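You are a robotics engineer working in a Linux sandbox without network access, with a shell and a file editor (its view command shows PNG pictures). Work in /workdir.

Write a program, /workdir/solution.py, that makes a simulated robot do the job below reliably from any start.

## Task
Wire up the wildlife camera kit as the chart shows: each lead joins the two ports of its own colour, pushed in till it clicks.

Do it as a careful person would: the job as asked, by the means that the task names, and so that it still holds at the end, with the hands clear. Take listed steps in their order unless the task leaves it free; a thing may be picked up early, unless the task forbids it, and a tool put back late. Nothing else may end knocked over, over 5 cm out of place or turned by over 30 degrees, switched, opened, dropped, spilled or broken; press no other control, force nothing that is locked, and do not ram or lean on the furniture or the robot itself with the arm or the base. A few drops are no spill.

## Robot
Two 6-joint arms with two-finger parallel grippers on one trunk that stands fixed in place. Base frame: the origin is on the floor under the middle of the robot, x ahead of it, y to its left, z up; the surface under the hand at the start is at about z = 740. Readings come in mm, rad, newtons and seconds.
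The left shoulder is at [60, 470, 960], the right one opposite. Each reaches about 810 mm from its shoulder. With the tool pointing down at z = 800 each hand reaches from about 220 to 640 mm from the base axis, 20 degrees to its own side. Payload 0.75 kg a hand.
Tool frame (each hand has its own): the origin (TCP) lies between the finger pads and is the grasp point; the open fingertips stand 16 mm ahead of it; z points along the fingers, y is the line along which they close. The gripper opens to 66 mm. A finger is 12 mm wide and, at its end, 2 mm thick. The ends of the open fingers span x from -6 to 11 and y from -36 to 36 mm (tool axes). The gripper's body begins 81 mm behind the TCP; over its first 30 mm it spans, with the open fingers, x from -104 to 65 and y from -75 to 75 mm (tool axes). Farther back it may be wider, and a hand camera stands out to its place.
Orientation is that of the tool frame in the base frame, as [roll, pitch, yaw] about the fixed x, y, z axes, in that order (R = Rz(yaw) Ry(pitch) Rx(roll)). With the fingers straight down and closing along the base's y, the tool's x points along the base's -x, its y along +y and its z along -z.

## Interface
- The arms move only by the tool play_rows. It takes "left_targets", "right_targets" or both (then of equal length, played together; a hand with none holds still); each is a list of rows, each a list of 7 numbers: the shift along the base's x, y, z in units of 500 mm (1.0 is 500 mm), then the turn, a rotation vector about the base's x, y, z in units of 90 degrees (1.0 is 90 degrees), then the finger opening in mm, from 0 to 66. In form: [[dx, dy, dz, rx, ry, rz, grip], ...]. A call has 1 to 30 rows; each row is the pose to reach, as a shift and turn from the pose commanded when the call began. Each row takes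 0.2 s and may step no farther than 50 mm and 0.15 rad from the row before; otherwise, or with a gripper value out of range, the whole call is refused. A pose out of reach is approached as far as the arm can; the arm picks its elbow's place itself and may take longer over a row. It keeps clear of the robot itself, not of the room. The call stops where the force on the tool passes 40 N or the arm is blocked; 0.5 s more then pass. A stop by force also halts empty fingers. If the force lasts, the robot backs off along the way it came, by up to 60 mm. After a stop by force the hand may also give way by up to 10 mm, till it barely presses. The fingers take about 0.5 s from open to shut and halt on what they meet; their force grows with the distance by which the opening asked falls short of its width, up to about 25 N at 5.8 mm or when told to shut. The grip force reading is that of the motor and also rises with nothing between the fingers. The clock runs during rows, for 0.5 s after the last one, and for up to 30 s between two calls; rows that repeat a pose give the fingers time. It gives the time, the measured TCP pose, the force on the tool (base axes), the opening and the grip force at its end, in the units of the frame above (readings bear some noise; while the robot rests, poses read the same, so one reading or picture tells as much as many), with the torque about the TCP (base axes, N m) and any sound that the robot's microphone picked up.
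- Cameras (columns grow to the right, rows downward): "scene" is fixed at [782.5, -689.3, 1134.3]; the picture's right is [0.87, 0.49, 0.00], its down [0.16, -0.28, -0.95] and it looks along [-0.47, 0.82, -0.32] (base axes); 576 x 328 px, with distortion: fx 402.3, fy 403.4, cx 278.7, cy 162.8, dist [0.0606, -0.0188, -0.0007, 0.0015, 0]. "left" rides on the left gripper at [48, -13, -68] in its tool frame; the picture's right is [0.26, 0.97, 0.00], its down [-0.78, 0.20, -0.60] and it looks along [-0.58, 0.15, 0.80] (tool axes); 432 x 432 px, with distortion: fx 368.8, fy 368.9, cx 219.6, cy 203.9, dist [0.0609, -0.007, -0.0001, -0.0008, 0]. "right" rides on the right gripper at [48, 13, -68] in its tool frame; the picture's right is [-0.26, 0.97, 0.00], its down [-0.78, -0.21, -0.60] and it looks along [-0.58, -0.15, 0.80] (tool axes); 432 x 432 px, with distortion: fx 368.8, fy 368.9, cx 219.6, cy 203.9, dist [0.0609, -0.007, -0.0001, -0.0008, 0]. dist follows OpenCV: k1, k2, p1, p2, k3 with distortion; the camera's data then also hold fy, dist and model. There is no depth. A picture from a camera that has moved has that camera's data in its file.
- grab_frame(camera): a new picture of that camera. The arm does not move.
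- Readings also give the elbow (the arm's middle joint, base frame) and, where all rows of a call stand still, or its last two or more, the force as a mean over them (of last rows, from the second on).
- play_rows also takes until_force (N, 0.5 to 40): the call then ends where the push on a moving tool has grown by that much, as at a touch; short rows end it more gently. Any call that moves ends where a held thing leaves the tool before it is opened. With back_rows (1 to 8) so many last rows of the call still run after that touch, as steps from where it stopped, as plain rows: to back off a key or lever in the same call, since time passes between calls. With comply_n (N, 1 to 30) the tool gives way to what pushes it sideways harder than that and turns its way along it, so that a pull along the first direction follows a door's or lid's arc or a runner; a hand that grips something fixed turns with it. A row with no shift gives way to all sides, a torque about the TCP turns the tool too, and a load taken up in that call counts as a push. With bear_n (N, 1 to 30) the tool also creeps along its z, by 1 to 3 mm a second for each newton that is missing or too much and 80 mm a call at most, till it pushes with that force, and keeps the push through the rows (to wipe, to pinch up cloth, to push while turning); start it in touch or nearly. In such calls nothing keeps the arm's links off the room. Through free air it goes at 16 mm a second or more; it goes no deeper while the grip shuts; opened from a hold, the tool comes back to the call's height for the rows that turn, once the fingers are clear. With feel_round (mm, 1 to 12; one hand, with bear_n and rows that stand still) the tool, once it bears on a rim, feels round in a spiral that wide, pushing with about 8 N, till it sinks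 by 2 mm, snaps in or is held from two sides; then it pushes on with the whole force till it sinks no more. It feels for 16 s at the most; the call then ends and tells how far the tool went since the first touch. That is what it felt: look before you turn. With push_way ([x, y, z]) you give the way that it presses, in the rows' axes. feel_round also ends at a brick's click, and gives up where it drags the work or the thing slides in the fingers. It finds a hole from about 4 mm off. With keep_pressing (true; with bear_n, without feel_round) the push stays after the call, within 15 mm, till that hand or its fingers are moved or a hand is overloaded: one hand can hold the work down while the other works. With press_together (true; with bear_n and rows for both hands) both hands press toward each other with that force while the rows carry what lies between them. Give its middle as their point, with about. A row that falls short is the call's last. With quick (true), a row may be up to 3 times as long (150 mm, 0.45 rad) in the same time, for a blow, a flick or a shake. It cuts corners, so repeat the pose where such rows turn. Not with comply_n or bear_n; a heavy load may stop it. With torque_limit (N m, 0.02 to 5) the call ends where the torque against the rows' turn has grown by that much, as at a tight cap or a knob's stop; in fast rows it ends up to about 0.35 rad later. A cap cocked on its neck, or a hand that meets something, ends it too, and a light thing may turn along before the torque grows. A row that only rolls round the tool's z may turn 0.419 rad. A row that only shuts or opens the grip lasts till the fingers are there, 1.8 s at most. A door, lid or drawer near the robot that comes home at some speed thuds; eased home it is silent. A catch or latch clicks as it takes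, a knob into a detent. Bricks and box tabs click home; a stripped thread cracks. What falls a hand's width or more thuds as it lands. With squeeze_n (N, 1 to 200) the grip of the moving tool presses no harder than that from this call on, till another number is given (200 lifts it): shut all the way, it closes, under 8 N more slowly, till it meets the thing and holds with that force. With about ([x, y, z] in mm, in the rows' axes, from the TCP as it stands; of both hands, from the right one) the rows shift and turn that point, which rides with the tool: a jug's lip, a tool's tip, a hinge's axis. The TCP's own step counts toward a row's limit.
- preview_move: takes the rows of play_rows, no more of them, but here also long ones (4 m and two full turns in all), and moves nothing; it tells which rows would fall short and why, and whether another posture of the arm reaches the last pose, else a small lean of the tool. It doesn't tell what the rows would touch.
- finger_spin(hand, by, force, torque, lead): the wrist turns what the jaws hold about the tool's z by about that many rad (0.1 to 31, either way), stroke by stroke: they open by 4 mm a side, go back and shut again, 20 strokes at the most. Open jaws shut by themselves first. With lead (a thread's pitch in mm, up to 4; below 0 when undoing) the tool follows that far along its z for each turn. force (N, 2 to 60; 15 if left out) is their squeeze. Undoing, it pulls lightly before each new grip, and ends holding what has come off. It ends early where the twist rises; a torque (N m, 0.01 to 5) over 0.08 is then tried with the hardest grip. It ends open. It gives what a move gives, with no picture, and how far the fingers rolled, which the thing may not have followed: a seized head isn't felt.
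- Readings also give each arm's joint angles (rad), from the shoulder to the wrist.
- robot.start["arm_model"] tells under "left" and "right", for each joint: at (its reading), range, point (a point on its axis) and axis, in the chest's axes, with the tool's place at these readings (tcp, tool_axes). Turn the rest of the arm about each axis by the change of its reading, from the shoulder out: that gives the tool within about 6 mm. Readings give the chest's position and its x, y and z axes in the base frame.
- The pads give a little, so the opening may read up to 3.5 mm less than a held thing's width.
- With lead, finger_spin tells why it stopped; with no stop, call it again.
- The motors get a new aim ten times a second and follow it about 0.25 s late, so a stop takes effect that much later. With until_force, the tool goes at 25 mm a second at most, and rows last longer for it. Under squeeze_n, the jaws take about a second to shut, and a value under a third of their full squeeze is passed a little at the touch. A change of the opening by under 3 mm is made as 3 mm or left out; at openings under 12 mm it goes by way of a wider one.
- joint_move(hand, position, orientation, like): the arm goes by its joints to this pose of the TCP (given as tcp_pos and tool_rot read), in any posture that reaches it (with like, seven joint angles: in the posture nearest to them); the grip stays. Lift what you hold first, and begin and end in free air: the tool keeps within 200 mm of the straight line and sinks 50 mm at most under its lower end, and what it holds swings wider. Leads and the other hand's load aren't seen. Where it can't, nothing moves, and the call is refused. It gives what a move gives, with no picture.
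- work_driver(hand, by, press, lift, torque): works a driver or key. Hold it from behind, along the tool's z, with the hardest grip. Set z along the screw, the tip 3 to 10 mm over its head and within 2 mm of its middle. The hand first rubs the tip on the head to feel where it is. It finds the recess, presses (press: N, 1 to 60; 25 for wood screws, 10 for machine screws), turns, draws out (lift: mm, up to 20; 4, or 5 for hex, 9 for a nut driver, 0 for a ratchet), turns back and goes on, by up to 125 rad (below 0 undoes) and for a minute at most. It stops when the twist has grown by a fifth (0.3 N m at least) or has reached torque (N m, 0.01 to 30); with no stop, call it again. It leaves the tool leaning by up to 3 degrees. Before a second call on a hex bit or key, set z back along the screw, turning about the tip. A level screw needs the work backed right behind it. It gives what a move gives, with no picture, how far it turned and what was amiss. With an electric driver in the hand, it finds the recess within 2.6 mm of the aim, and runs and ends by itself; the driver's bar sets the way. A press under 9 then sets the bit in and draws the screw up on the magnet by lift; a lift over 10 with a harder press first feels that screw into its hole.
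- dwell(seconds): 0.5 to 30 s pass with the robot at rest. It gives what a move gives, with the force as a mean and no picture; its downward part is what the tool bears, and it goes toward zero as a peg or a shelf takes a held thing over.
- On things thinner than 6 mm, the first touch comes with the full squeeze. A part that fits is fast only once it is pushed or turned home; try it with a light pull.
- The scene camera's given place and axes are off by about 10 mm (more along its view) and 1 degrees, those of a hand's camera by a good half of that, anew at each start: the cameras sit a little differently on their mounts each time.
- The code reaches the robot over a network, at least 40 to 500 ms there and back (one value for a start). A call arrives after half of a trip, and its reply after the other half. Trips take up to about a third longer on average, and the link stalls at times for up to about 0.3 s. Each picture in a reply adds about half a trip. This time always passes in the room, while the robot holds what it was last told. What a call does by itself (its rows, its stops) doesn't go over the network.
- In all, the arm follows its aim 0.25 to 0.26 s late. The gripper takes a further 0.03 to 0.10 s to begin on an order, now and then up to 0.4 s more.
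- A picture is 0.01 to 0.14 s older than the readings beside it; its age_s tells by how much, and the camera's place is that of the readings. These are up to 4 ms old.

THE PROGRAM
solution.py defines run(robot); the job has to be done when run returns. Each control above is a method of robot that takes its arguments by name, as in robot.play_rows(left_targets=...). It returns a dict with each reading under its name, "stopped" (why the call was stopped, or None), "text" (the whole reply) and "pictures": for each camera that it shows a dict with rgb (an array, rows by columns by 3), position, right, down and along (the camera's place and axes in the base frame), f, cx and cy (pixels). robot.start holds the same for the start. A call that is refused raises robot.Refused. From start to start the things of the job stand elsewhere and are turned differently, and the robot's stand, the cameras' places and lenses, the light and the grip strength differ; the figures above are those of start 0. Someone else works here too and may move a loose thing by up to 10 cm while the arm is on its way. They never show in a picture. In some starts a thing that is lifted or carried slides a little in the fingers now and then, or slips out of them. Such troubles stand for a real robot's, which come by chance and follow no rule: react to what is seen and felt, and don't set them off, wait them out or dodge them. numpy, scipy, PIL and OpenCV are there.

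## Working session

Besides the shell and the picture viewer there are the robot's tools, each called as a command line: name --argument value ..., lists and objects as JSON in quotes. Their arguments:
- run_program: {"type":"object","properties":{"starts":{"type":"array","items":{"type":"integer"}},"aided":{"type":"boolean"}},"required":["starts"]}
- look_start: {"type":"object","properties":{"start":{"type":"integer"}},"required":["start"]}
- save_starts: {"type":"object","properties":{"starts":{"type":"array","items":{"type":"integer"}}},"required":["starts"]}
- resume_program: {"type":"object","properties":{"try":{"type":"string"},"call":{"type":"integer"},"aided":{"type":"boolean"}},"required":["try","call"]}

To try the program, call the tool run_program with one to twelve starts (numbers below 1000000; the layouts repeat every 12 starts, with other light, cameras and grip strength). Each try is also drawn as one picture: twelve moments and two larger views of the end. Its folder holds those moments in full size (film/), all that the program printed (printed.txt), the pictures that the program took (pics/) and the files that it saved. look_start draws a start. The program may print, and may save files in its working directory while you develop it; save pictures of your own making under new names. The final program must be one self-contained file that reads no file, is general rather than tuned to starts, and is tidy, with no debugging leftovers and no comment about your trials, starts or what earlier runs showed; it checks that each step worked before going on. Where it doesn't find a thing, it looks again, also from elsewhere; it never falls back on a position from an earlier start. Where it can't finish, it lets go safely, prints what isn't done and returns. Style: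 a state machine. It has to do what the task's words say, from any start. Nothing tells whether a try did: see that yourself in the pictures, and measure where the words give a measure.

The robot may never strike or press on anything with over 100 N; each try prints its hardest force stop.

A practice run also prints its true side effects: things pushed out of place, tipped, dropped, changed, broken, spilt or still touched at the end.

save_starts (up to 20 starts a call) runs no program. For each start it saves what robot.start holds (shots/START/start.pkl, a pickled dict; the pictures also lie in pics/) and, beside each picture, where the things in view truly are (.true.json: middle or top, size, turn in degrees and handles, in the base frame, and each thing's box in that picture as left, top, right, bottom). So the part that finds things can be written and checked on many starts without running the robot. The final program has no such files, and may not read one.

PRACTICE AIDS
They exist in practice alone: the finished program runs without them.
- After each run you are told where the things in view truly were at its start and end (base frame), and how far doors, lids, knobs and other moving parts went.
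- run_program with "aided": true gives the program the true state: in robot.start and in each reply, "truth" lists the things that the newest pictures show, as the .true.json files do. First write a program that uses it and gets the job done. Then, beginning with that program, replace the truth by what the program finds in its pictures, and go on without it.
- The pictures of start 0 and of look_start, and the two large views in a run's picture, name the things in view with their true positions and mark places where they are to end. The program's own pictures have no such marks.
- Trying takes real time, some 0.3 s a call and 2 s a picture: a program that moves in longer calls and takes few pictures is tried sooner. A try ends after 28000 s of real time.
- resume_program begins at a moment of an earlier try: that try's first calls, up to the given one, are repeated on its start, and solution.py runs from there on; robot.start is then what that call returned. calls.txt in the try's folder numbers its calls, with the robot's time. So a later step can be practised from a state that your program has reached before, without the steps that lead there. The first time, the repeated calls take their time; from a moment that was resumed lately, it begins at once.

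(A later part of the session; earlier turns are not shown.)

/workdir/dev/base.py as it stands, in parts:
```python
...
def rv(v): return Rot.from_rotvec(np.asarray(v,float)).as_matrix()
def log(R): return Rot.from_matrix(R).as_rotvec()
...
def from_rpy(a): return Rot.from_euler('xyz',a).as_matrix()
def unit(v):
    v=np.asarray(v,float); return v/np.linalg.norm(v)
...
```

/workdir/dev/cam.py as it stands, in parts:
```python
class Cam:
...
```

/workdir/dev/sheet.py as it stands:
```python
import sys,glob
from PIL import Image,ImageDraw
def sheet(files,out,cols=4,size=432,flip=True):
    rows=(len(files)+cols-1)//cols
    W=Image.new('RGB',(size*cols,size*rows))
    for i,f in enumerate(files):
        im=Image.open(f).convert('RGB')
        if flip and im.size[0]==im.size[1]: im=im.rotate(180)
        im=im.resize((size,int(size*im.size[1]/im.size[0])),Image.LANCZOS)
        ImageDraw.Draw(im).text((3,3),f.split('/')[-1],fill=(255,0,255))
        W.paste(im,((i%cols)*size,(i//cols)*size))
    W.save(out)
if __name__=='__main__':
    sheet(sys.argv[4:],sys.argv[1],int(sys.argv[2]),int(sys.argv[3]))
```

View /workdir/pics/s.png

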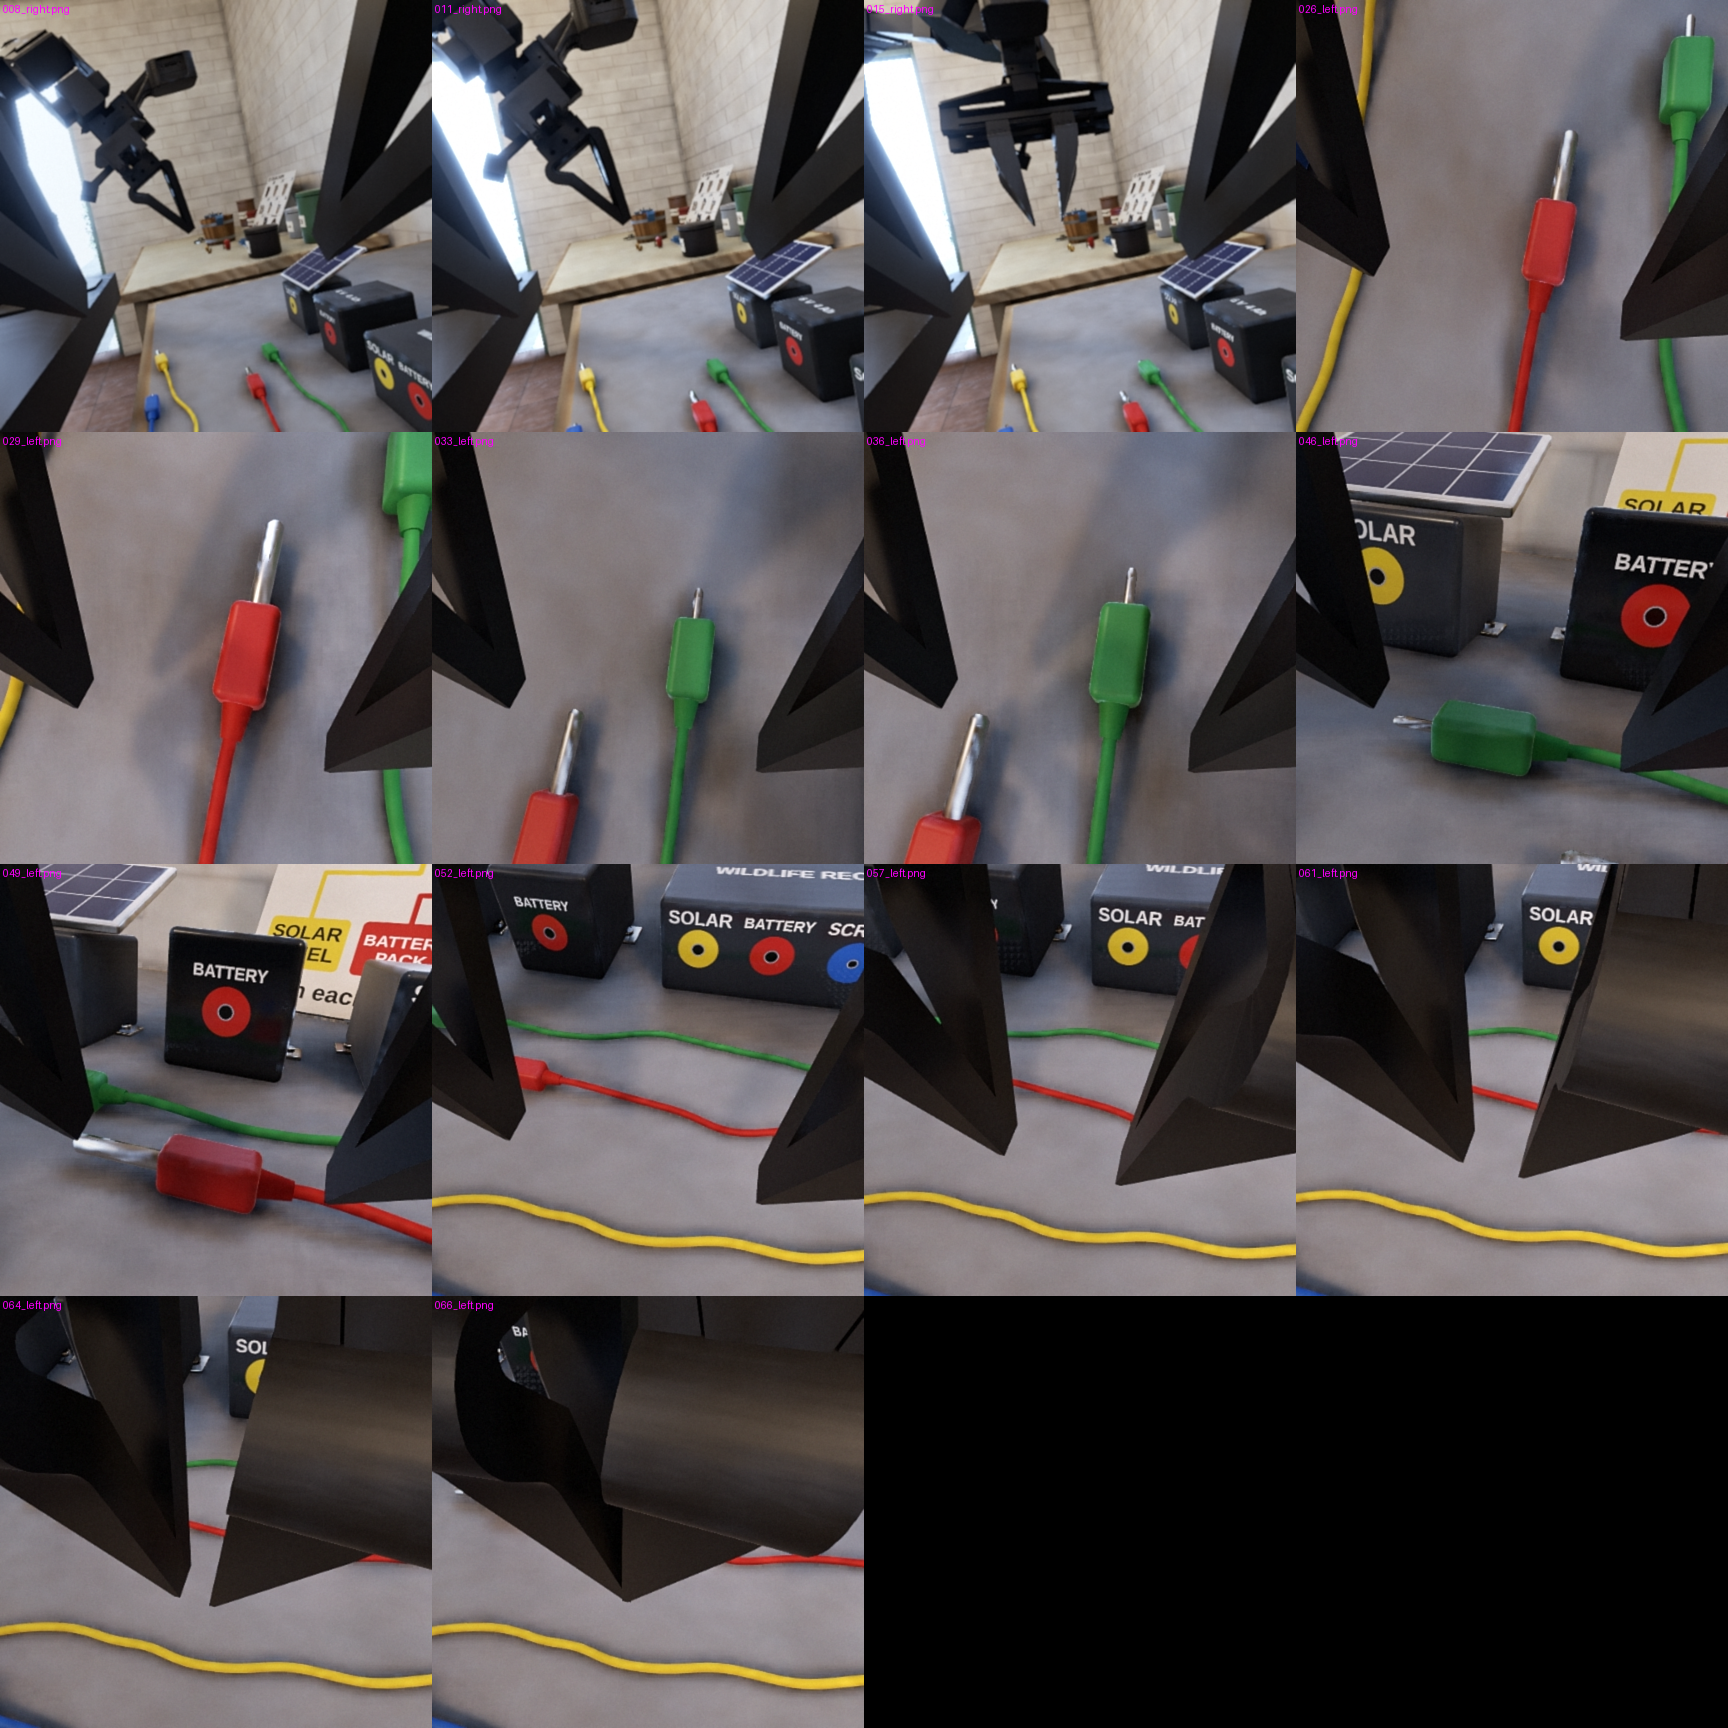

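```bash
cd /workdir; cat > dev/kin.py <<'EOF'
J6=[0,1,3,4,5,6]
class Kin:
    def __init__(s,start,h):
        m=start['arm_model'][h]
        o=np.array(start['chest position'],float); o=np.round(o/10)*10
        s.q0=np.array(m['at'])[J6]; s.lim=np.array(m['range'])[J6]
        s.pt=np.array(m['point'])[J6]+o; s.ax=np.array([unit(a) for a in np.array(m['axis'])[J6]])
        s.p0=np.array(m['tcp'])+o
        u,_,vt=np.linalg.svd(np.array(m['tool_axes']).T); s.R0=u@vt
    def fk(s,q,jac=False):
        R=np.eye(3); t=np.zeros(3); P=[];A=[]
        for i in range(6):
            P.append(R@s.pt[i]+t); A.append(R@s.ax[i])
            Ri=rv(s.ax[i]*(q[i]-s.q0[i])); t=t+R@(s.pt[i]-Ri@s.pt[i]); R=R@Ri
        p=R@s.p0+t; R=R@s.R0
        if not jac: return p,R
        A=np.array(A);P=np.array(P)
        return p,R,np.vstack([np.cross(A,p-P).T,A.T]),P
    def ik(s,p,R,q):
        q=np.array(q,float)
        for i in range(40):
            p1,R1,J,_=s.fk(q,True)
            e=np.r_[p-p1,200*log(R@R1.T)]
            if np.linalg.norm(e)<0.01: break
            J=J*np.array([1,1,1,200,200,200])[:,None]
            dq=np.linalg.solve(J.T@J+4*np.eye(6),J.T@e); q+=dq*min(1,0.5/np.abs(dq).max())
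        return q,np.linalg.norm(e)
EOF
cat > dev/a2.py <<'EOF'
for f in('base','cam','kin'): exec(open(f'dev/{f}.py').read())
np.set_printoptions(suppress=True,precision=1,linewidth=190)
rec=pickle.load(open('runs/004_start5/rec.pkl','rb'))
st=rec[0][2]; h='left'; K=Kin(st,h)
pc=np.array(st[h+'_tcp_pos']); Rc=from_rpy(st[h+'_tool_rot'])
qp=K.q0; D=[];T=[]
for i,(n,kw,r) in enumerate(rec[1:]):
    if n!='play_rows': continue
    if h+'_targets' in kw:
        row=np.array(kw[h+'_targets'][-1]); pc=pc+row[:3]*500; Rc=rv(row[3:6]*np.pi/2)@Rc
    q=np.array(r[h+'_joint angles'])[J6]; p=np.array(r[h+'_tcp_pos']); R=from_rpy(r[h+'_tool_rot'])
    p1,R1,J,_=K.fk(q,True)
    q,_=K.ik(p,R,q)
    qc,e=K.ik(pc,Rc,q)
    tau=J.T@np.r_[np.array(r[h+'_contact_force'])/1000,r[h+'_wrist_torque']]
    if i>55 or i%3==0: print(i,'fk',p1-p,'dq',(q-qp)*1000,'qc-q',(qc-q)*1000,'tau',np.round(tau*100).astype(int))
    qp=q; D.append(qc-q);T.append(tau)
D=np.array(D);T=np.array(T)
for j in range(6):
    A=np.c_[D[:,j],np.ones(len(D))]; x=np.linalg.lstsq(A,T[:,j],rcond=None)[0]; print(j,'k %.2f off %.3f res %.3f'%(x[0],x[1],np.std(T[:,j]-A@x)))
EOF
python3 dev/a2.py
```

```text
0 fk [ 0.4 -0.1  0.1] dq [ 0.2 -0.9  2.7 -0.7 -3.5  1.5] qc-q [-0.1  1.3 -3.3  1.   4.1 -2. ] tau [  19  -55 -135   17  -78    3]
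3 fk [-0.1  0.4 -0.3] dq [ 0.2 -2.5  0.8 -9.9  0.   2.9] qc-q [ -4.7 -11.8  -8.2  -0.6  -1.4   2.8] tau [ 25 119 -31  14 -65   6]
15 fk [ 0.3  0.2 -0.4] dq [ 137.6  296.6 -349.9 -522.1  393.9 1974.7] qc-q [ -4.   23.5 -31.2   0.3  15.6   1.8] tau [ 13  64 228   2 131  -2]
18 fk [-0.1  0.   0.3] dq [-14.3 -28.1  34.9  52.8 -32.  -46.3] qc-q [-14.6 -11.    8.8  62.1 -13.5 -64.7] tau [ -16   23 -216   18 -124   -6]
33 fk [-0.2  0.4 -0.1] dq [ 181.2   -4.7  304.2 -824.7 -452.5 -188.5] qc-q [  4.4   6.7 -13.4   3.3   4.9  -3. ] tau [  14   48 -169  -19  -77    6]
36 fk [-0.3 -0.6  0. ] dq [-91.  121.4 -52.2 -67.4 -52.2  -1.2] qc-q [  2.2  28.4 -31.7   0.8   4.8  -0.6] tau [-30 -24 131  29  76   8]
39 fk [-0.1 -0.4  0.4] dq [ 161.4   67.9 -147.1  130.5  121.6   -4.6] qc-q [ -1.2  26.2 -41.1  33.9  14.4 -20.5] tau [-41  -6 178  15  87 -10]
42 fk [-0.6 -0.3 -0.4] dq [   8.9  133.1 -650.1  822.   606.6 -643.4] qc-q [  2.4  21.8 -42.1   7.7  22.7   0.1] tau [ -9  83 284 -13 193  -4]
45 fk [-0.   0.1 -0.1] dq [ 0.6  0.7 -1.2  2.3  0.6 -6.1] qc-q [  2.7   5.2 -26.5   6.6  16.9  -0.7] tau [10  6  0 -5 -9 -1]
51 fk [ 0.3  0.2 -0.1] dq [-0.5 -1.   2.6  1.1 -5.8 -0.9] qc-q [  2.7   6.7 -29.2   1.8  22.8  -1.2] tau [ -26  -56 -195   -3 -130    0]
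57 fk [-0.5 -0.4 -0.4] dq [ -62.8  178.3  -59.9 -558.  -324.   216.3] qc-q [ -0.3  17.9 -37.5  -5.1   8.6   1.9] tau [-110   -2  210   19  192    5]
58 fk [-0.  -0.2  0.3] dq [ -1.2  10.   -8.4 -16.4 -17.2  15.6] qc-q [ -1.9  21.4 -42.9  -3.3  21.4   3.3] tau [-86  82 249  35 173   6]
59 fk [ 0.1 -0.1 -0.2] dq [-3.6  0.3 -1.  -1.8 -1.2  2. ] qc-q [ -0.7  24.2 -48.2   0.2  24.   -3.1] tau [-57   9 217  25 177  -1]
60 fk [-0.6 -0.3 -0.2] dq [ -2.    6.9 -15.1   1.4   4.9  -7. ] qc-q [ -1.   20.4 -39.4   0.4  20.6  -0.4] tau [-76  31 239  30 181   5]
61 fk [-0.3 -0.5  0.9] dq [-2.1  1.3  0.   0.2 -3.1 -3.1] qc-q [ -1.1  22.2 -45.7   1.8  25.3  -1.6] tau [-97  32 247  18 192   1]
62 fk [ 0.1 -0.2  0.8] dq [-2.2  2.2 -4.7  0.2  0.9 -3.1] qc-q [ -1.3  23.2 -47.4   3.3  26.   -2.9] tau [-32 104 263  35 167  -4]
63 fk [-0.1 -0.3  0.2] dq [-2.3  3.4 -7.9  2.3  2.7 -5.3] qc-q [ -1.3  23.1 -46.    2.7  24.9  -2. ] tau [-59  93 272  29 184  -1]
64 fk [ 0.3 -0.3  0.5] dq [-1.3  1.3 -4.4  1.5  2.  -3.4] qc-q [ -2.3  25.  -48.1   2.9  24.6  -3. ] tau [-93  77 260  17 184  -4]
65 fk [0.4 0.1 0.1] dq [-1.9  4.6 -7.9  1.6  1.8 -4. ] qc-q [ -2.7  23.7 -46.9   2.9  24.5  -3.4] tau [-41  80 246  28 169  -2]
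66 fk [0.1 0.2 0.1] dq [ 0.   0.7 -1.8  0.4  0.9 -0.7] qc-q [ -0.4  19.7 -38.5   0.8  21.8   1.7] tau [-77   9 142   2 115  -3]
67 fk [ 0.2 -0.1  0.1] dq [ 0.6  0.9  3.3 -3.9 -1.   9.1] qc-q [  1.3  15.6 -35.2   3.   21.2  -3.1] tau [  45 -129 -162  -19  -80    0]
68 fk [0.2 0.1 0.2] dq [-0.4  1.6  5.5 -1.7 -1.8  3.7] qc-q [  4.   10.7 -34.2   3.   21.3  -2.4] tau [  65 -168 -245  -26 -131    4]
69 fk [-0.2 -0.3  0. ] dq [ 3.1 -1.7  8.2 -3.5 -3.   7.6] qc-q [  3.2   9.3 -36.    4.9  22.8  -5.6] tau [  22  -49 -162  -20 -105    2]
70 fk [-0.3 -0.6  0.4] dq [ 1.7  1.1  7.7 -0.4 -1.1  4.7] qc-q [  3.8   5.  -37.4   3.7  22.3  -5.9] tau [  26  -31 -185  -19 -132    3]
71 fk [-0.   0.1 -0.1] dq [ 1.5 -0.7  1.4 -0.2 -0.9 -0.2] qc-q [  4.7   2.6 -32.5   2.2  21.7  -1.4] tau [-15  43 -73  -6 -73   2]
72 fk [-0.6 -0.7  0.2] dq [ 2.8 -0.2  2.7 -1.4 -0.7  4.4] qc-q [  4.2  -0.3 -29.    2.   20.9  -1.5] tau [  93  -47 -216   -9 -161    2]
73 fk [-0.4 -0.3 -0.3] dq [ 0.2 -0.9 12.9 -2.9 -4.5  3.7] qc-q [  2.6  -4.5 -31.6   3.1  20.3  -3. ] tau [  85   19 -222   -5 -187    8]
74 fk [-0.6 -0.2 -0.2] dq [-0.2  1.6  3.8  0.4 -0.5  1. ] qc-q [  1.3 -11.2 -25.2   0.8  15.9  -1.9] tau [  69   89 -176    0 -174    8]
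75 fk [-0.7 -0.1 -0. ] dq [  0.2  -3.2  15.9  -7.  -10.3   5.6] qc-q [ -0.2 -13.  -31.1   5.9  21.2  -5.3] tau [  67   34 -234  -14 -197    5]
76 fk [-0.7 -0.4 -0.2] dq [ 0.  -5.6  7.2 -0.2 -3.3 -0.9] qc-q [ -1.7 -12.3 -28.4   4.2  19.7  -2.4] tau [ 102   16 -255  -12 -208    5]
77 fk [ 0.1 -0.2  0.4] dq [-0.4 -6.3 12.8 -2.9 -5.7  4.3] qc-q [ -2.7 -10.9 -31.5   5.2  20.5  -4.6] tau [ 174   15 -250    5 -214    3]
78 fk [-0.1 -0.5  0.7] dq [-2.6 -2.2  4.9  1.1 -1.1 -1.8] qc-q [ -1.5 -13.5 -26.7   2.3  16.8  -0.8] tau [ 132  -43 -286  -15 -214    3]
79 fk [-0.2 -0.4  0.1] dq [-0.1 -5.7 10.9 -4.3 -6.8  4.9] qc-q [ -2.9 -12.5 -28.1   4.7  18.8  -3.7] tau [ 113   54 -240   -7 -211    3]
80 fk [-0.  -0.4  0.5] dq [-0.8 -0.4 -1.8  1.   1.9 -1.4] qc-q [ -0.7  -7.3 -35.9   5.6  21.7  -4.3] tau [  49   15 -211  -16 -166    3]
81 fk [-0.1 -0.4  0.3] dq [-0.5 -1.4  2.1  0.3 -2.8 -0.4] qc-q [  1.3  -1.1 -47.7   7.2  29.2  -6. ] tau [-20 134  90  21  12   0]
82 fk [-0.2 -0.4  0.1] dq [ 0.  -0.4 -4.9 -0.1  4.   1.3] qc-q [  2.7   4.2 -52.6   9.1  30.1  -9.3] tau [-38 154 159  21  57  -2]
83 fk [-0.4 -0.1 -0.2] dq [ -0.    0.9 -16.9   2.5   6.9  -4.2] qc-q [  4.2   8.2 -45.6   8.5  28.2  -7.3] tau [-15 143 204  29  96  -5]
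84 fk [-0.2 -0.  -0.5] dq [  0.5  -0.9 -13.5   1.1   7.6  -2. ] qc-q [  5.1  14.  -42.2   9.3  25.5  -7.4] tau [-101   39  190    5  138   -4]
85 fk [-0.2 -0.1 -0.2] dq [ 1.2  0.2 -5.9  0.4  3.   0. ] qc-q [  5.4  18.9 -46.4  10.8  27.5  -9.5] tau [-94  30 200  15 151   4]
86 fk [-0.2 -0.3  0.5] dq [  1.    2.3 -11.    4.4   4.8  -3.9] qc-q [  5.8  21.6 -45.7   8.3  27.7  -7.8] tau [-101   18  230    9  181   -4]
87 fk [-0.2  0.3 -0.8] dq [ 0.9  1.  -2.1 -0.3  3.3  0.5] qc-q [  4.8  17.9 -43.7   9.6  26.7 -10.1] tau [-100   83  202   10  133   -3]
88 fk [-0.5  0.1 -0.8] dq [ 1.6  0.7 -3.9  0.9  4.5 -2.3] qc-q [  3.2  14.6 -39.9   9.9  24.6  -9.7] tau [-100   37  214   10  157   -4]
89 fk [-0.6  0.4 -0.8] dq [-0.1  0.4 -1.2  2.5  2.  -3.7] qc-q [  3.4  11.6 -38.8   8.4  24.9  -7.9] tau [-117  105  215    7  137   -1]
90 fk [-0.7  0.2 -1. ] dq [-0.3 -0.4  0.1  2.3  1.6 -1.8] qc-q [  3.7   9.4 -39.1   7.2  25.7  -7.9] tau [-27  55 122   6  71  -7]
91 fk [-0.4  0.1 -0.5] dq [ 0.  -0.2 -0.   0.1  0.2 -0.1] qc-q [  3.7   6.9 -39.3   8.2  28.   -9.7] tau [-3 17 50  3 22 -5]
92 fk [-0.3 -0.1 -0.7] dq [ 0.2 -0.7  0.8  1.7  2.9 -3.6] qc-q [  3.5   5.1 -40.3   7.6  27.5  -7.9] tau [ 29  98  39   9 -20  -2]
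93 fk [-0.2 -0.3  0.3] dq [ 0.  -1.   1.6  0.6  0.9 -3.5] qc-q [  3.4   3.5 -42.2   8.1  29.   -6.3] tau [ -6 104  42   5 -16  -1]
94 fk [-0.2  0.1  0. ] dq [ 0.4  1.2 -3.5  2.1  6.5 -1.9] qc-q [  3.    4.9 -38.4   4.9  20.1  -2.5] tau [ 67  36 -50   7 -56  -4]
95 fk [-0.2  0.1 -0. ] dq [-0.3 -0.3  0.2  0.7 -2.  -0.6] qc-q [  3.3   7.8 -38.4   3.1  19.7   0. ] tau [ 32  51   5  15 -10   3]
96 fk [-0.1  0.1  0.1] dq [ 0.9  0.9 -1.  -2.1 -1.1  5.4] qc-q [  2.4   9.5 -37.2   4.1  18.4  -3.6] tau [ 8  7 -6  7  2  5]
97 fk [-0.1 -0.   0.1] dq [-0.6 -1.4  2.9  0.7 -5.4 -0.3] qc-q [  3.   13.5 -39.8   2.3  21.4  -1.4] tau [-49  59  81   8  54   0]
98 fk [-0.4 -0.1  0.1] dq [-0.2  0.6 -0.7 -1.9 -1.8  1.9] qc-q [  3.2  15.6 -39.    3.2  20.9  -1.4] tau [-19  -2  55  13  59   2]
99 fk [-0.3  0.   0.2] dq [-0.4 -0.6  0.8 -0.1 -4.5  1.5] qc-q [  3.6  18.8 -39.6   2.2  23.   -1.1] tau [-41 -87 -33 -11  23   4]
100 fk [-0.2  0.2 -0.8] dq [ 0.4 -0.1  1.  -2.6 -2.   4. ] qc-q [  3.2  21.6 -40.5   3.7  22.6  -3.2] tau [  49 -106  -51    3    7    5]
0 k -11.34 off -0.056 res 0.574
1 k -16.27 off 0.344 res 0.730
2 k -45.90 off -1.074 res 1.493
3 k -0.24 off 0.046 res 0.157
4 k 11.72 off -0.095 res 1.166
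5 k 0.66 off 0.013 res 0.039
```

```bash
cd /workdir; cat > dev/a3.py <<'EOF'
for f in('base','cam','kin'): exec(open(f'dev/{f}.py').read())
np.set_printoptions(suppress=True,precision=1,linewidth=190)
rec=pickle.load(open('runs/004_start5/rec.pkl','rb'))
st=rec[0][2]; h='left'; K=Kin(st,h)
E=[];last=st
for i,(n,kw,r) in enumerate(rec[1:]):
    if n=='play_rows':
        q=np.array(r[h+'_joint angles'])[J6]; p=np.array(r[h+'_tcp_pos']); R=from_rpy(r[h+'_tool_rot'])
        p1,R1=K.fk(q); E.append(np.r_[p1-p,log(R1@R.T)*1000])
        if 44<i<64 or i>92: print(i,r[h+'_joint angles'],r[h+'_tcp_pos'],r[h+'_tool_rot'])
        last=r
    elif kw['camera']==h:
        c=Cam(r['pictures'][h]); R=from_rpy(last[h+'_tool_rot']); p=np.array(last[h+'_tcp_pos'])
        M=R.T@c.R
        if 'M0' not in globals(): M0=M
        q=np.array(last[h+'_joint angles'])[J6]; p1,R1=K.fk(q)
        print('   cam',R.T@(c.p-p),log(M@M0.T)*1000,' via joints',R1.T@(c.p-p1),log(R1.T@c.R@M0.T)*1000)
print(np.std(E,0),np.mean(E,0))
EOF
python3 dev/a3.py
```

```text
   cam [ 46.9 -12.6 -66.8] [0. 0. 0.]  via joints [ 46.7 -12.9 -66.9] [ 1.1  0.5 -0.2]
   cam [ 47.4 -12.4 -67.2] [-0.2  1.5  0.5]  via joints [ 47.6 -12.7 -67.6] [1.9 2.2 1.2]
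   cam [ 47.  -12.4 -67.8] [-0.3  2.8  0.6]  via joints [ 46.9 -12.2 -68. ] [-0.1  2.1 -0.6]
   cam [ 47.  -12.4 -66.8] [-0.1  1.7 -0.7]  via joints [ 47.  -12.7 -67. ] [-0.7  1.5  0.2]
   cam [ 47.9 -12.4 -67.3] [3.3 2.7 1.3]  via joints [ 47.7 -12.4 -67.6] [ 3.6  1.9 -0. ]
   cam [ 47.8 -12.9 -67.2] [ 3.4  2.5 -0. ]  via joints [ 47.3 -12.6 -67.1] [ 3.7  1.8 -1.3]
   cam [ 47.7 -12.6 -67.6] [2.8 3.1 0.5]  via joints [ 47.5 -12.5 -67.4] [ 3.4  2.3 -0.8]
   cam [ 47.9 -12.5 -67. ] [2.7 1.6 1.9]  via joints [ 47.8 -12.5 -67.1] [2.6 3.1 1.5]
45 [1.098, 0.74, 0.0, 1.157, 0.002, 1.251, 1.1] [300.7, -1.4, 845.6] [3.136, -0.004, -3.14]
   cam [ 47.7 -12.  -67.1] [3.  1.  1.1]  via joints [ 47.7 -12.1 -67.2] [2.2 1.2 2.9]
47 [1.098, 0.74, 0.0, 1.157, 0.003, 1.251, 1.1] [300.3, -1.6, 845.7] [3.136, -0.005, -3.138]
   cam [ 47.6 -12.  -67.1] [4.6 2.4 2. ]  via joints [ 47.7 -12.3 -67.3] [3.4 2.7 2.1]
49 [1.098, 0.74, 0.0, 1.157, 0.007, 1.251, 1.1] [299.8, -1.9, 845.8] [3.138, -0.007, -3.138]
   cam [ 47.6 -12.5 -67.2] [3.7 2.5 1.3]  via joints [ 47.7 -12.7 -67.4] [2.7 1.5 2.7]
51 [1.098, 0.74, 0.0, 1.157, 0.005, 1.248, 1.1] [300.1, -2.3, 845.6] [-3.141, -0.006, -3.138]
   cam [ 47.7 -12.3 -67.3] [1.9 2.1 1.3]  via joints [ 48.  -12.4 -67.4] [3.3 3.1 2.1]
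53 [1.098, 0.738, 0.0, 1.155, 0.005, 1.258, 1.1] [299.3, -1.1, 846.6] [3.135, -0.009, -3.138]
   cam [ 47.7 -12.4 -67.1] [3.2 2.3 1.4]  via joints [ 48.2 -12.4 -66.5] [2.8 3.5 2.1]
55 [1.098, 0.74, 0.0, 1.155, 0.005, 1.255, 1.1] [299.7, -1.7, 846.4] [3.138, -0.007, -3.138]
   cam [ 47.5 -12.5 -67.2] [2.5 2.5 1.7]  via joints [ 47.9 -12.7 -67.5] [4.2 2.2 2.5]
57 [1.037, 0.918, 0.0, 1.096, -0.553, 0.929, 1.318] [435.6, 0.8, 792.4] [3.135, 0.511, 3.129]
58 [1.035, 0.927, 0.0, 1.087, -0.569, 0.913, 1.333] [439.5, -2.2, 790.8] [-3.133, 0.527, 3.136]
59 [1.031, 0.929, 0.0, 1.084, -0.569, 0.913, 1.333] [441.6, -1.2, 791.1] [-3.131, 0.529, 3.141]
60 [1.03, 0.934, 0.0, 1.073, -0.569, 0.915, 1.326] [443.9, -2.4, 791.6] [-3.131, 0.531, 3.14]
61 [1.028, 0.935, 0.0, 1.07, -0.569, 0.915, 1.325] [444.9, -2.0, 790.9] [-3.131, 0.531, 3.138]
62 [1.025, 0.937, 0.0, 1.066, -0.569, 0.915, 1.321] [446.4, -1.9, 791.1] [-3.131, 0.532, 3.138]
63 [1.023, 0.941, 0.0, 1.059, -0.567, 0.916, 1.316] [448.0, -2.1, 791.4] [-3.131, 0.532, 3.138]
93 [1.03, 0.927, 0.0, 1.084, -0.572, 0.923, 1.33] [442.5, 1.1, 791.8] [3.14, 0.529, 3.136]
94 [1.03, 0.927, 0.0, 1.084, -0.571, 0.927, 1.328] [442.2, 1.4, 791.9] [3.136, 0.527, 3.136]
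95 [1.03, 0.927, 0.0, 1.084, -0.571, 0.925, 1.328] [442.3, 1.1, 792.0] [3.138, 0.527, 3.136]
96 [1.03, 0.927, 0.0, 1.084, -0.571, 0.922, 1.33] [442.3, 0.5, 792.0] [-3.142, 0.529, 3.14]
97 [1.03, 0.927, 0.0, 1.084, -0.571, 0.92, 1.332] [442.4, 0.2, 792.0] [-3.138, 0.529, 3.14]
98 [1.03, 0.927, 0.0, 1.084, -0.572, 0.918, 1.333] [442.9, -0.1, 792.1] [-3.136, 0.531, -3.142]
99 [1.03, 0.927, 0.0, 1.084, -0.574, 0.915, 1.337] [443.2, -0.7, 792.3] [-3.131, 0.532, -3.14]
100 [1.03, 0.929, 0.0, 1.084, -0.576, 0.913, 1.339] [443.3, -0.9, 792.3] [-3.129, 0.534, -3.138]
[0.3 0.3 0.4 1.1 0.8 1. ] [-0.1 -0.1 -0.  -0.1  0.1 -0. ]
```

save_starts --starts '[12,13,14,15,16,17,18,19,20,21,22,23,24,25,26,27,28,29,30,31]'

```text
shots/12: start.pkl, pics/000_scene.true.json, pics/000_right.true.json, pics/000_left.true.json
shots/13: start.pkl, pics/000_scene.true.json, pics/000_right.true.json, pics/000_left.true.json
shots/14: start.pkl, pics/000_scene.true.json, pics/000_right.true.json, pics/000_left.true.json
shots/15: start.pkl, pics/000_scene.true.json, pics/000_right.true.json, pics/000_left.true.json
shots/16: start.pkl, pics/000_scene.true.json, pics/000_right.true.json, pics/000_left.true.json
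shots/17: start.pkl, pics/000_scene.true.json, pics/000_right.true.json, pics/000_left.true.json
shots/18: start.pkl, pics/000_scene.true.json, pics/000_right.true.json, pics/000_left.true.json
shots/19: start.pkl, pics/000_scene.true.json, pics/000_right.true.json, pics/000_left.true.json
shots/20: start.pkl, pics/000_scene.true.json, pics/000_right.true.json, pics/000_left.true.json
shots/21: start.pkl, pics/000_scene.true.json, pics/000_right.true.json, pics/000_left.true.json
shots/22: start.pkl, pics/000_scene.true.json, pics/000_right.true.json, pics/000_left.true.json
shots/23: start.pkl, pics/000_scene.true.json, pics/000_right.true.json, pics/000_left.true.json
shots/24: start.pkl, pics/000_scene.true.json, pics/000_right.true.json, pics/000_left.true.json
shots/25: start.pkl, pics/000_scene.true.json, pics/000_right.true.json, pics/000_left.true.json
shots/26: start.pkl, pics/000_scene.true.json, pics/000_right.true.json, pics/000_left.true.json
shots/27: start.pkl, pics/000_scene.true.json, pics/000_right.true.json, pics/000_left.true.json
shots/28: start.pkl, pics/000_scene.true.json, pics/000_right.true.json, pics/000_left.true.json
shots/29: start.pkl, pics/000_scene.true.json, pics/000_right.true.json, pics/000_left.true.json
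shots/30: start.pkl, pics/000_scene.true.json, pics/000_right.true.json, pics/000_left.true.json
shots/31: start.pkl, pics/000_scene.true.json, pics/000_right.true.json, pics/000_left.true.json
```

```bash
cd /workdir; cat > dev/a4.py <<'EOF'
for f in('base','cam','kin'): exec(open(f'dev/{f}.py').read())
import json
np.set_printoptions(suppress=True,precision=2,linewidth=190)
H={'red':0,'yellow':48,'green':132,'blue':218}
S={c:[] for c in H}; G=[]
for s in range(32):
    d=pickle.load(open(f'shots/{s}/start.pkl','rb'))
    for h in('left','right'):
        rgb=d['pictures'][h]['rgb']; hsv=cv2.cvtColor(cv2.GaussianBlur(rgb,(0,0),1).astype(np.float32)/255,cv2.COLOR_RGB2HSV)
        m=(hsv[...,1]<.3)&(hsv[...,2]>.25); g=np.median(rgb[m],0); G.append([*(g/g.mean()),g.mean(),np.std((rgb[...,1]-cv2.GaussianBlur(rgb[...,1].astype(np.float32),(0,0),1.5))[m].clip(-12,12)),np.percentile(hsv[...,1][hsv[...,2]>.3],60)])
        for t in json.load(open(f'shots/{s}/pics/000_{h}.true.json'))['things']:
            if 'plug' in t['name']:
                c=t['name'].split()[0]; l,tp,r,b=t['box']; x=hsv[tp:b,l:r].reshape(-1,3)
                dh=(x[:,0]-H[c]+180)%360-180; m=(abs(dh)<35)&(x[:,1]>.4)
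                if m.sum()>150: S[c].append([np.median(dh[m])+H[c],*np.median(x[m,1:],0)])
for c in H: print(c,len(S[c]),np.percentile(S[c],[0,10,50,90,100],axis=0).T.tolist().__repr__()[:0],*np.percentile(S[c],[0,10,50,90,100],axis=0).T)
print(np.percentile(G,[0,10,50,90,100],axis=0))
for s in range(12,32):
    d=pickle.load(open(f'shots/{s}/start.pkl','rb'))
    T={}
    for c in ['scene','left','right']:
        for t in json.load(open(f'shots/{s}/pics/000_{c}.true.json'))['things']: T[t['name']]=t['centre']
    print(s,s%12,d['left_tcp_pos'],T.get('blue lead'),T.get('green lead'),d['pictures']['left']['f'],d['pictures']['right']['f'],d['arm_model']['left']['point'][1],d['chest position'])
EOF
python3 dev/a4.py; python3 dev/sheet.py pics/s.png 6 288 $(for s in $(seq 12 29); do echo shots/$s/pics/000_right.png; done)
```

```text
Traceback (most recent call last):
  File "/workdir/dev/a4.py", line 13, in <module>
    c=t['name'].split()[0]; l,tp,r,b=t['box']; x=hsv[tp:b,l:r].reshape(-1,3)
                                     ~^^^^^^^
KeyError: 'box'
```

View /workdir/pics/s.png

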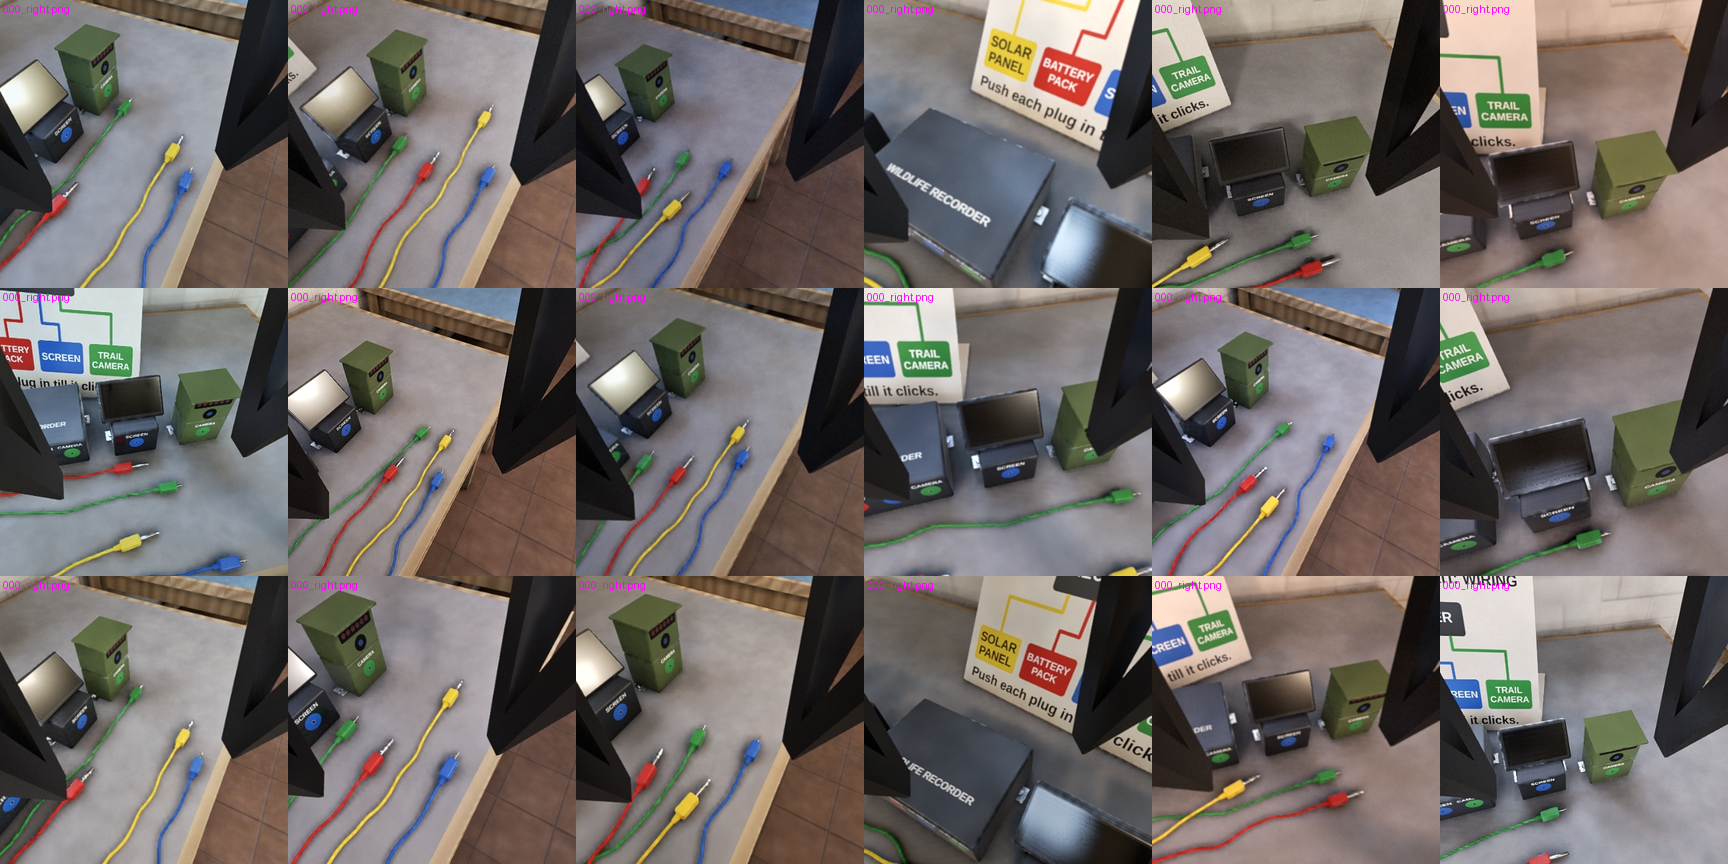

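```bash
cd /workdir; sed -i "s/if 'plug' in t\['name'\]:/if 'plug' in t['name'] and 'box' in t:/" dev/a4.py; python3 dev/a4.py
```

```text
red 40  [-4.   -0.4   1.83  3.19 26.94] [0.43 0.64 0.73 0.78 0.81] [0.46 0.57 0.68 0.76 0.78]
yellow 33  [42.   45.34 48.14 51.33 56.53] [0.59 0.65 0.69 0.73 0.74] [0.69 0.75 0.83 0.91 0.93]
green 47  [115.45 118.34 124.41 133.54 141.82] [0.48 0.5  0.53 0.55 0.57] [0.38 0.46 0.51 0.59 0.68]
blue 22  [217.31 217.95 220.53 221.66 222.59] [0.61 0.63 0.68 0.72 0.73] [0.58 0.61 0.68 0.75 0.76]
[[  0.87   0.94   0.9   92.     2.74   0.04]
 [  0.98   0.96   0.95 107.53   3.12   0.07]
 [  1.01   0.98   1.   132.     3.84   0.12]
 [  1.07   1.     1.05 151.83   4.76   0.23]
 [  1.13   1.01   1.14 161.33   5.15   0.39]]
12 0 [370.0, 192.9, 1012.3] [337.0, -89.0, 744.0] [497.0, 3.0, 743.0] 368.8 368.8 [60.0, 470.0, 0.0] [0.2, -0.2, 960.0]
13 1 [309.6, 169.8, 1073.9] [355.0, -92.0, 744.0] [415.0, 66.0, 743.0] 368.8 368.8 [60.0, 470.0, 0.0] [-0.1, -0.1, 959.8]
14 2 [391.8, 328.5, 1097.1] [361.0, -27.0, 744.0] [389.0, 91.0, 743.0] 368.8 368.8 [60.0, 470.0, 0.0] [0.0, 0.1, 960.1]
15 3 [328.0, 129.7, 1022.4] [309.0, 36.0, 744.0] [382.0, -88.0, 743.0] 368.8 368.8 [60.0, 470.0, 0.0] [0.1, -0.0, 959.8]
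16 4 [387.1, 154.0, 976.7] [276.0, -60.0, 744.0] [414.0, -73.0, 743.0] 368.8 368.8 [60.0, 470.0, 0.0] [-0.1, -0.0, 960.0]
17 5 [280.3, 70.7, 1064.5] [260.0, -36.0, 744.0] [429.0, -28.0, 743.0] 368.8 368.8 [60.0, 470.0, 0.0] [-0.3, 0.1, 959.9]
18 6 [420.9, 246.7, 1001.5] [272.0, -62.0, 744.0] [402.0, 38.0, 743.0] 368.8 368.8 [60.0, 470.0, 0.0] [-0.0, 0.0, 959.9]
19 7 [404.7, 219.6, 1008.6] [318.0, -77.0, 744.0] [435.0, -14.0, 743.0] 368.8 368.8 [60.0, 470.0, 0.0] [-0.1, -0.1, 960.1]
20 8 [335.7, 106.1, 976.4] [377.0, -103.0, 744.0] [367.0, 95.0, 743.0] 368.8 368.8 [60.0, 470.0, 0.0] [-0.0, -0.0, 960.1]
21 9 [281.3, 64.0, 1053.9] [267.0, 36.0, 744.0] [432.0, -174.0, 743.0] 368.8 368.8 [60.0, 470.0, 0.0] [-0.1, 0.1, 960.0]
22 10 [303.2, 182.5, 1098.7] [387.0, -132.0, 744.0] [436.0, 12.0, 743.0] 368.8 368.8 [60.0, 470.0, 0.0] [-0.0, 0.1, 960.0]
23 11 [285.9, -26.8, 974.5] [247.0, -131.0, 744.0] [404.0, -153.0, 743.0] 368.8 368.8 [60.0, 470.0, 0.0] [0.1, -0.1, 960.0]
24 0 [305.0, 179.7, 1101.4] [337.0, -89.0, 744.0] [497.0, 3.0, 743.0] 368.8 368.8 [60.0, 470.0, 0.0] [-0.1, -0.2, 959.9]
25 1 [383.4, 162.9, 976.2] [355.0, -92.0, 744.0] [415.0, 66.0, 743.0] 368.8 368.8 [60.0, 470.0, 0.0] [0.0, -0.0, 960.0]
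26 2 [404.3, 384.2, 1081.6] [361.0, -27.0, 744.0] [389.0, 91.0, 743.0] 368.8 368.8 [60.0, 470.0, 0.0] [0.0, -0.1, 959.9]
27 3 [342.2, 83.1, 976.2] [309.0, 36.0, 744.0] [382.0, -88.0, 743.0] 368.8 368.8 [60.0, 470.0, 0.0] [0.1, 0.0, 960.0]
28 4 [344.4, 73.8, 1006.4] [276.0, -60.0, 744.0] [414.0, -73.0, 743.0] 368.8 368.8 [60.0, 470.0, 0.0] [-0.1, -0.0, 960.0]
29 5 [281.0, 66.0, 1054.6] [260.0, -36.0, 744.0] [429.0, -28.0, 743.0] 368.8 368.8 [60.0, 470.0, 0.0] [-0.1, 0.0, 960.0]
30 6 [384.9, 242.5, 1018.5] [272.0, -62.0, 744.0] [402.0, 38.0, 743.0] 368.8 368.8 [60.0, 470.0, 0.0] [-0.1, -0.1, 959.9]
31 7 [355.0, 219.1, 997.7] [318.0, -77.0, 744.0] [435.0, -14.0, 743.0] 368.8 368.8 [60.0, 470.0, 0.0] [0.1, -0.0, 960.0]
```

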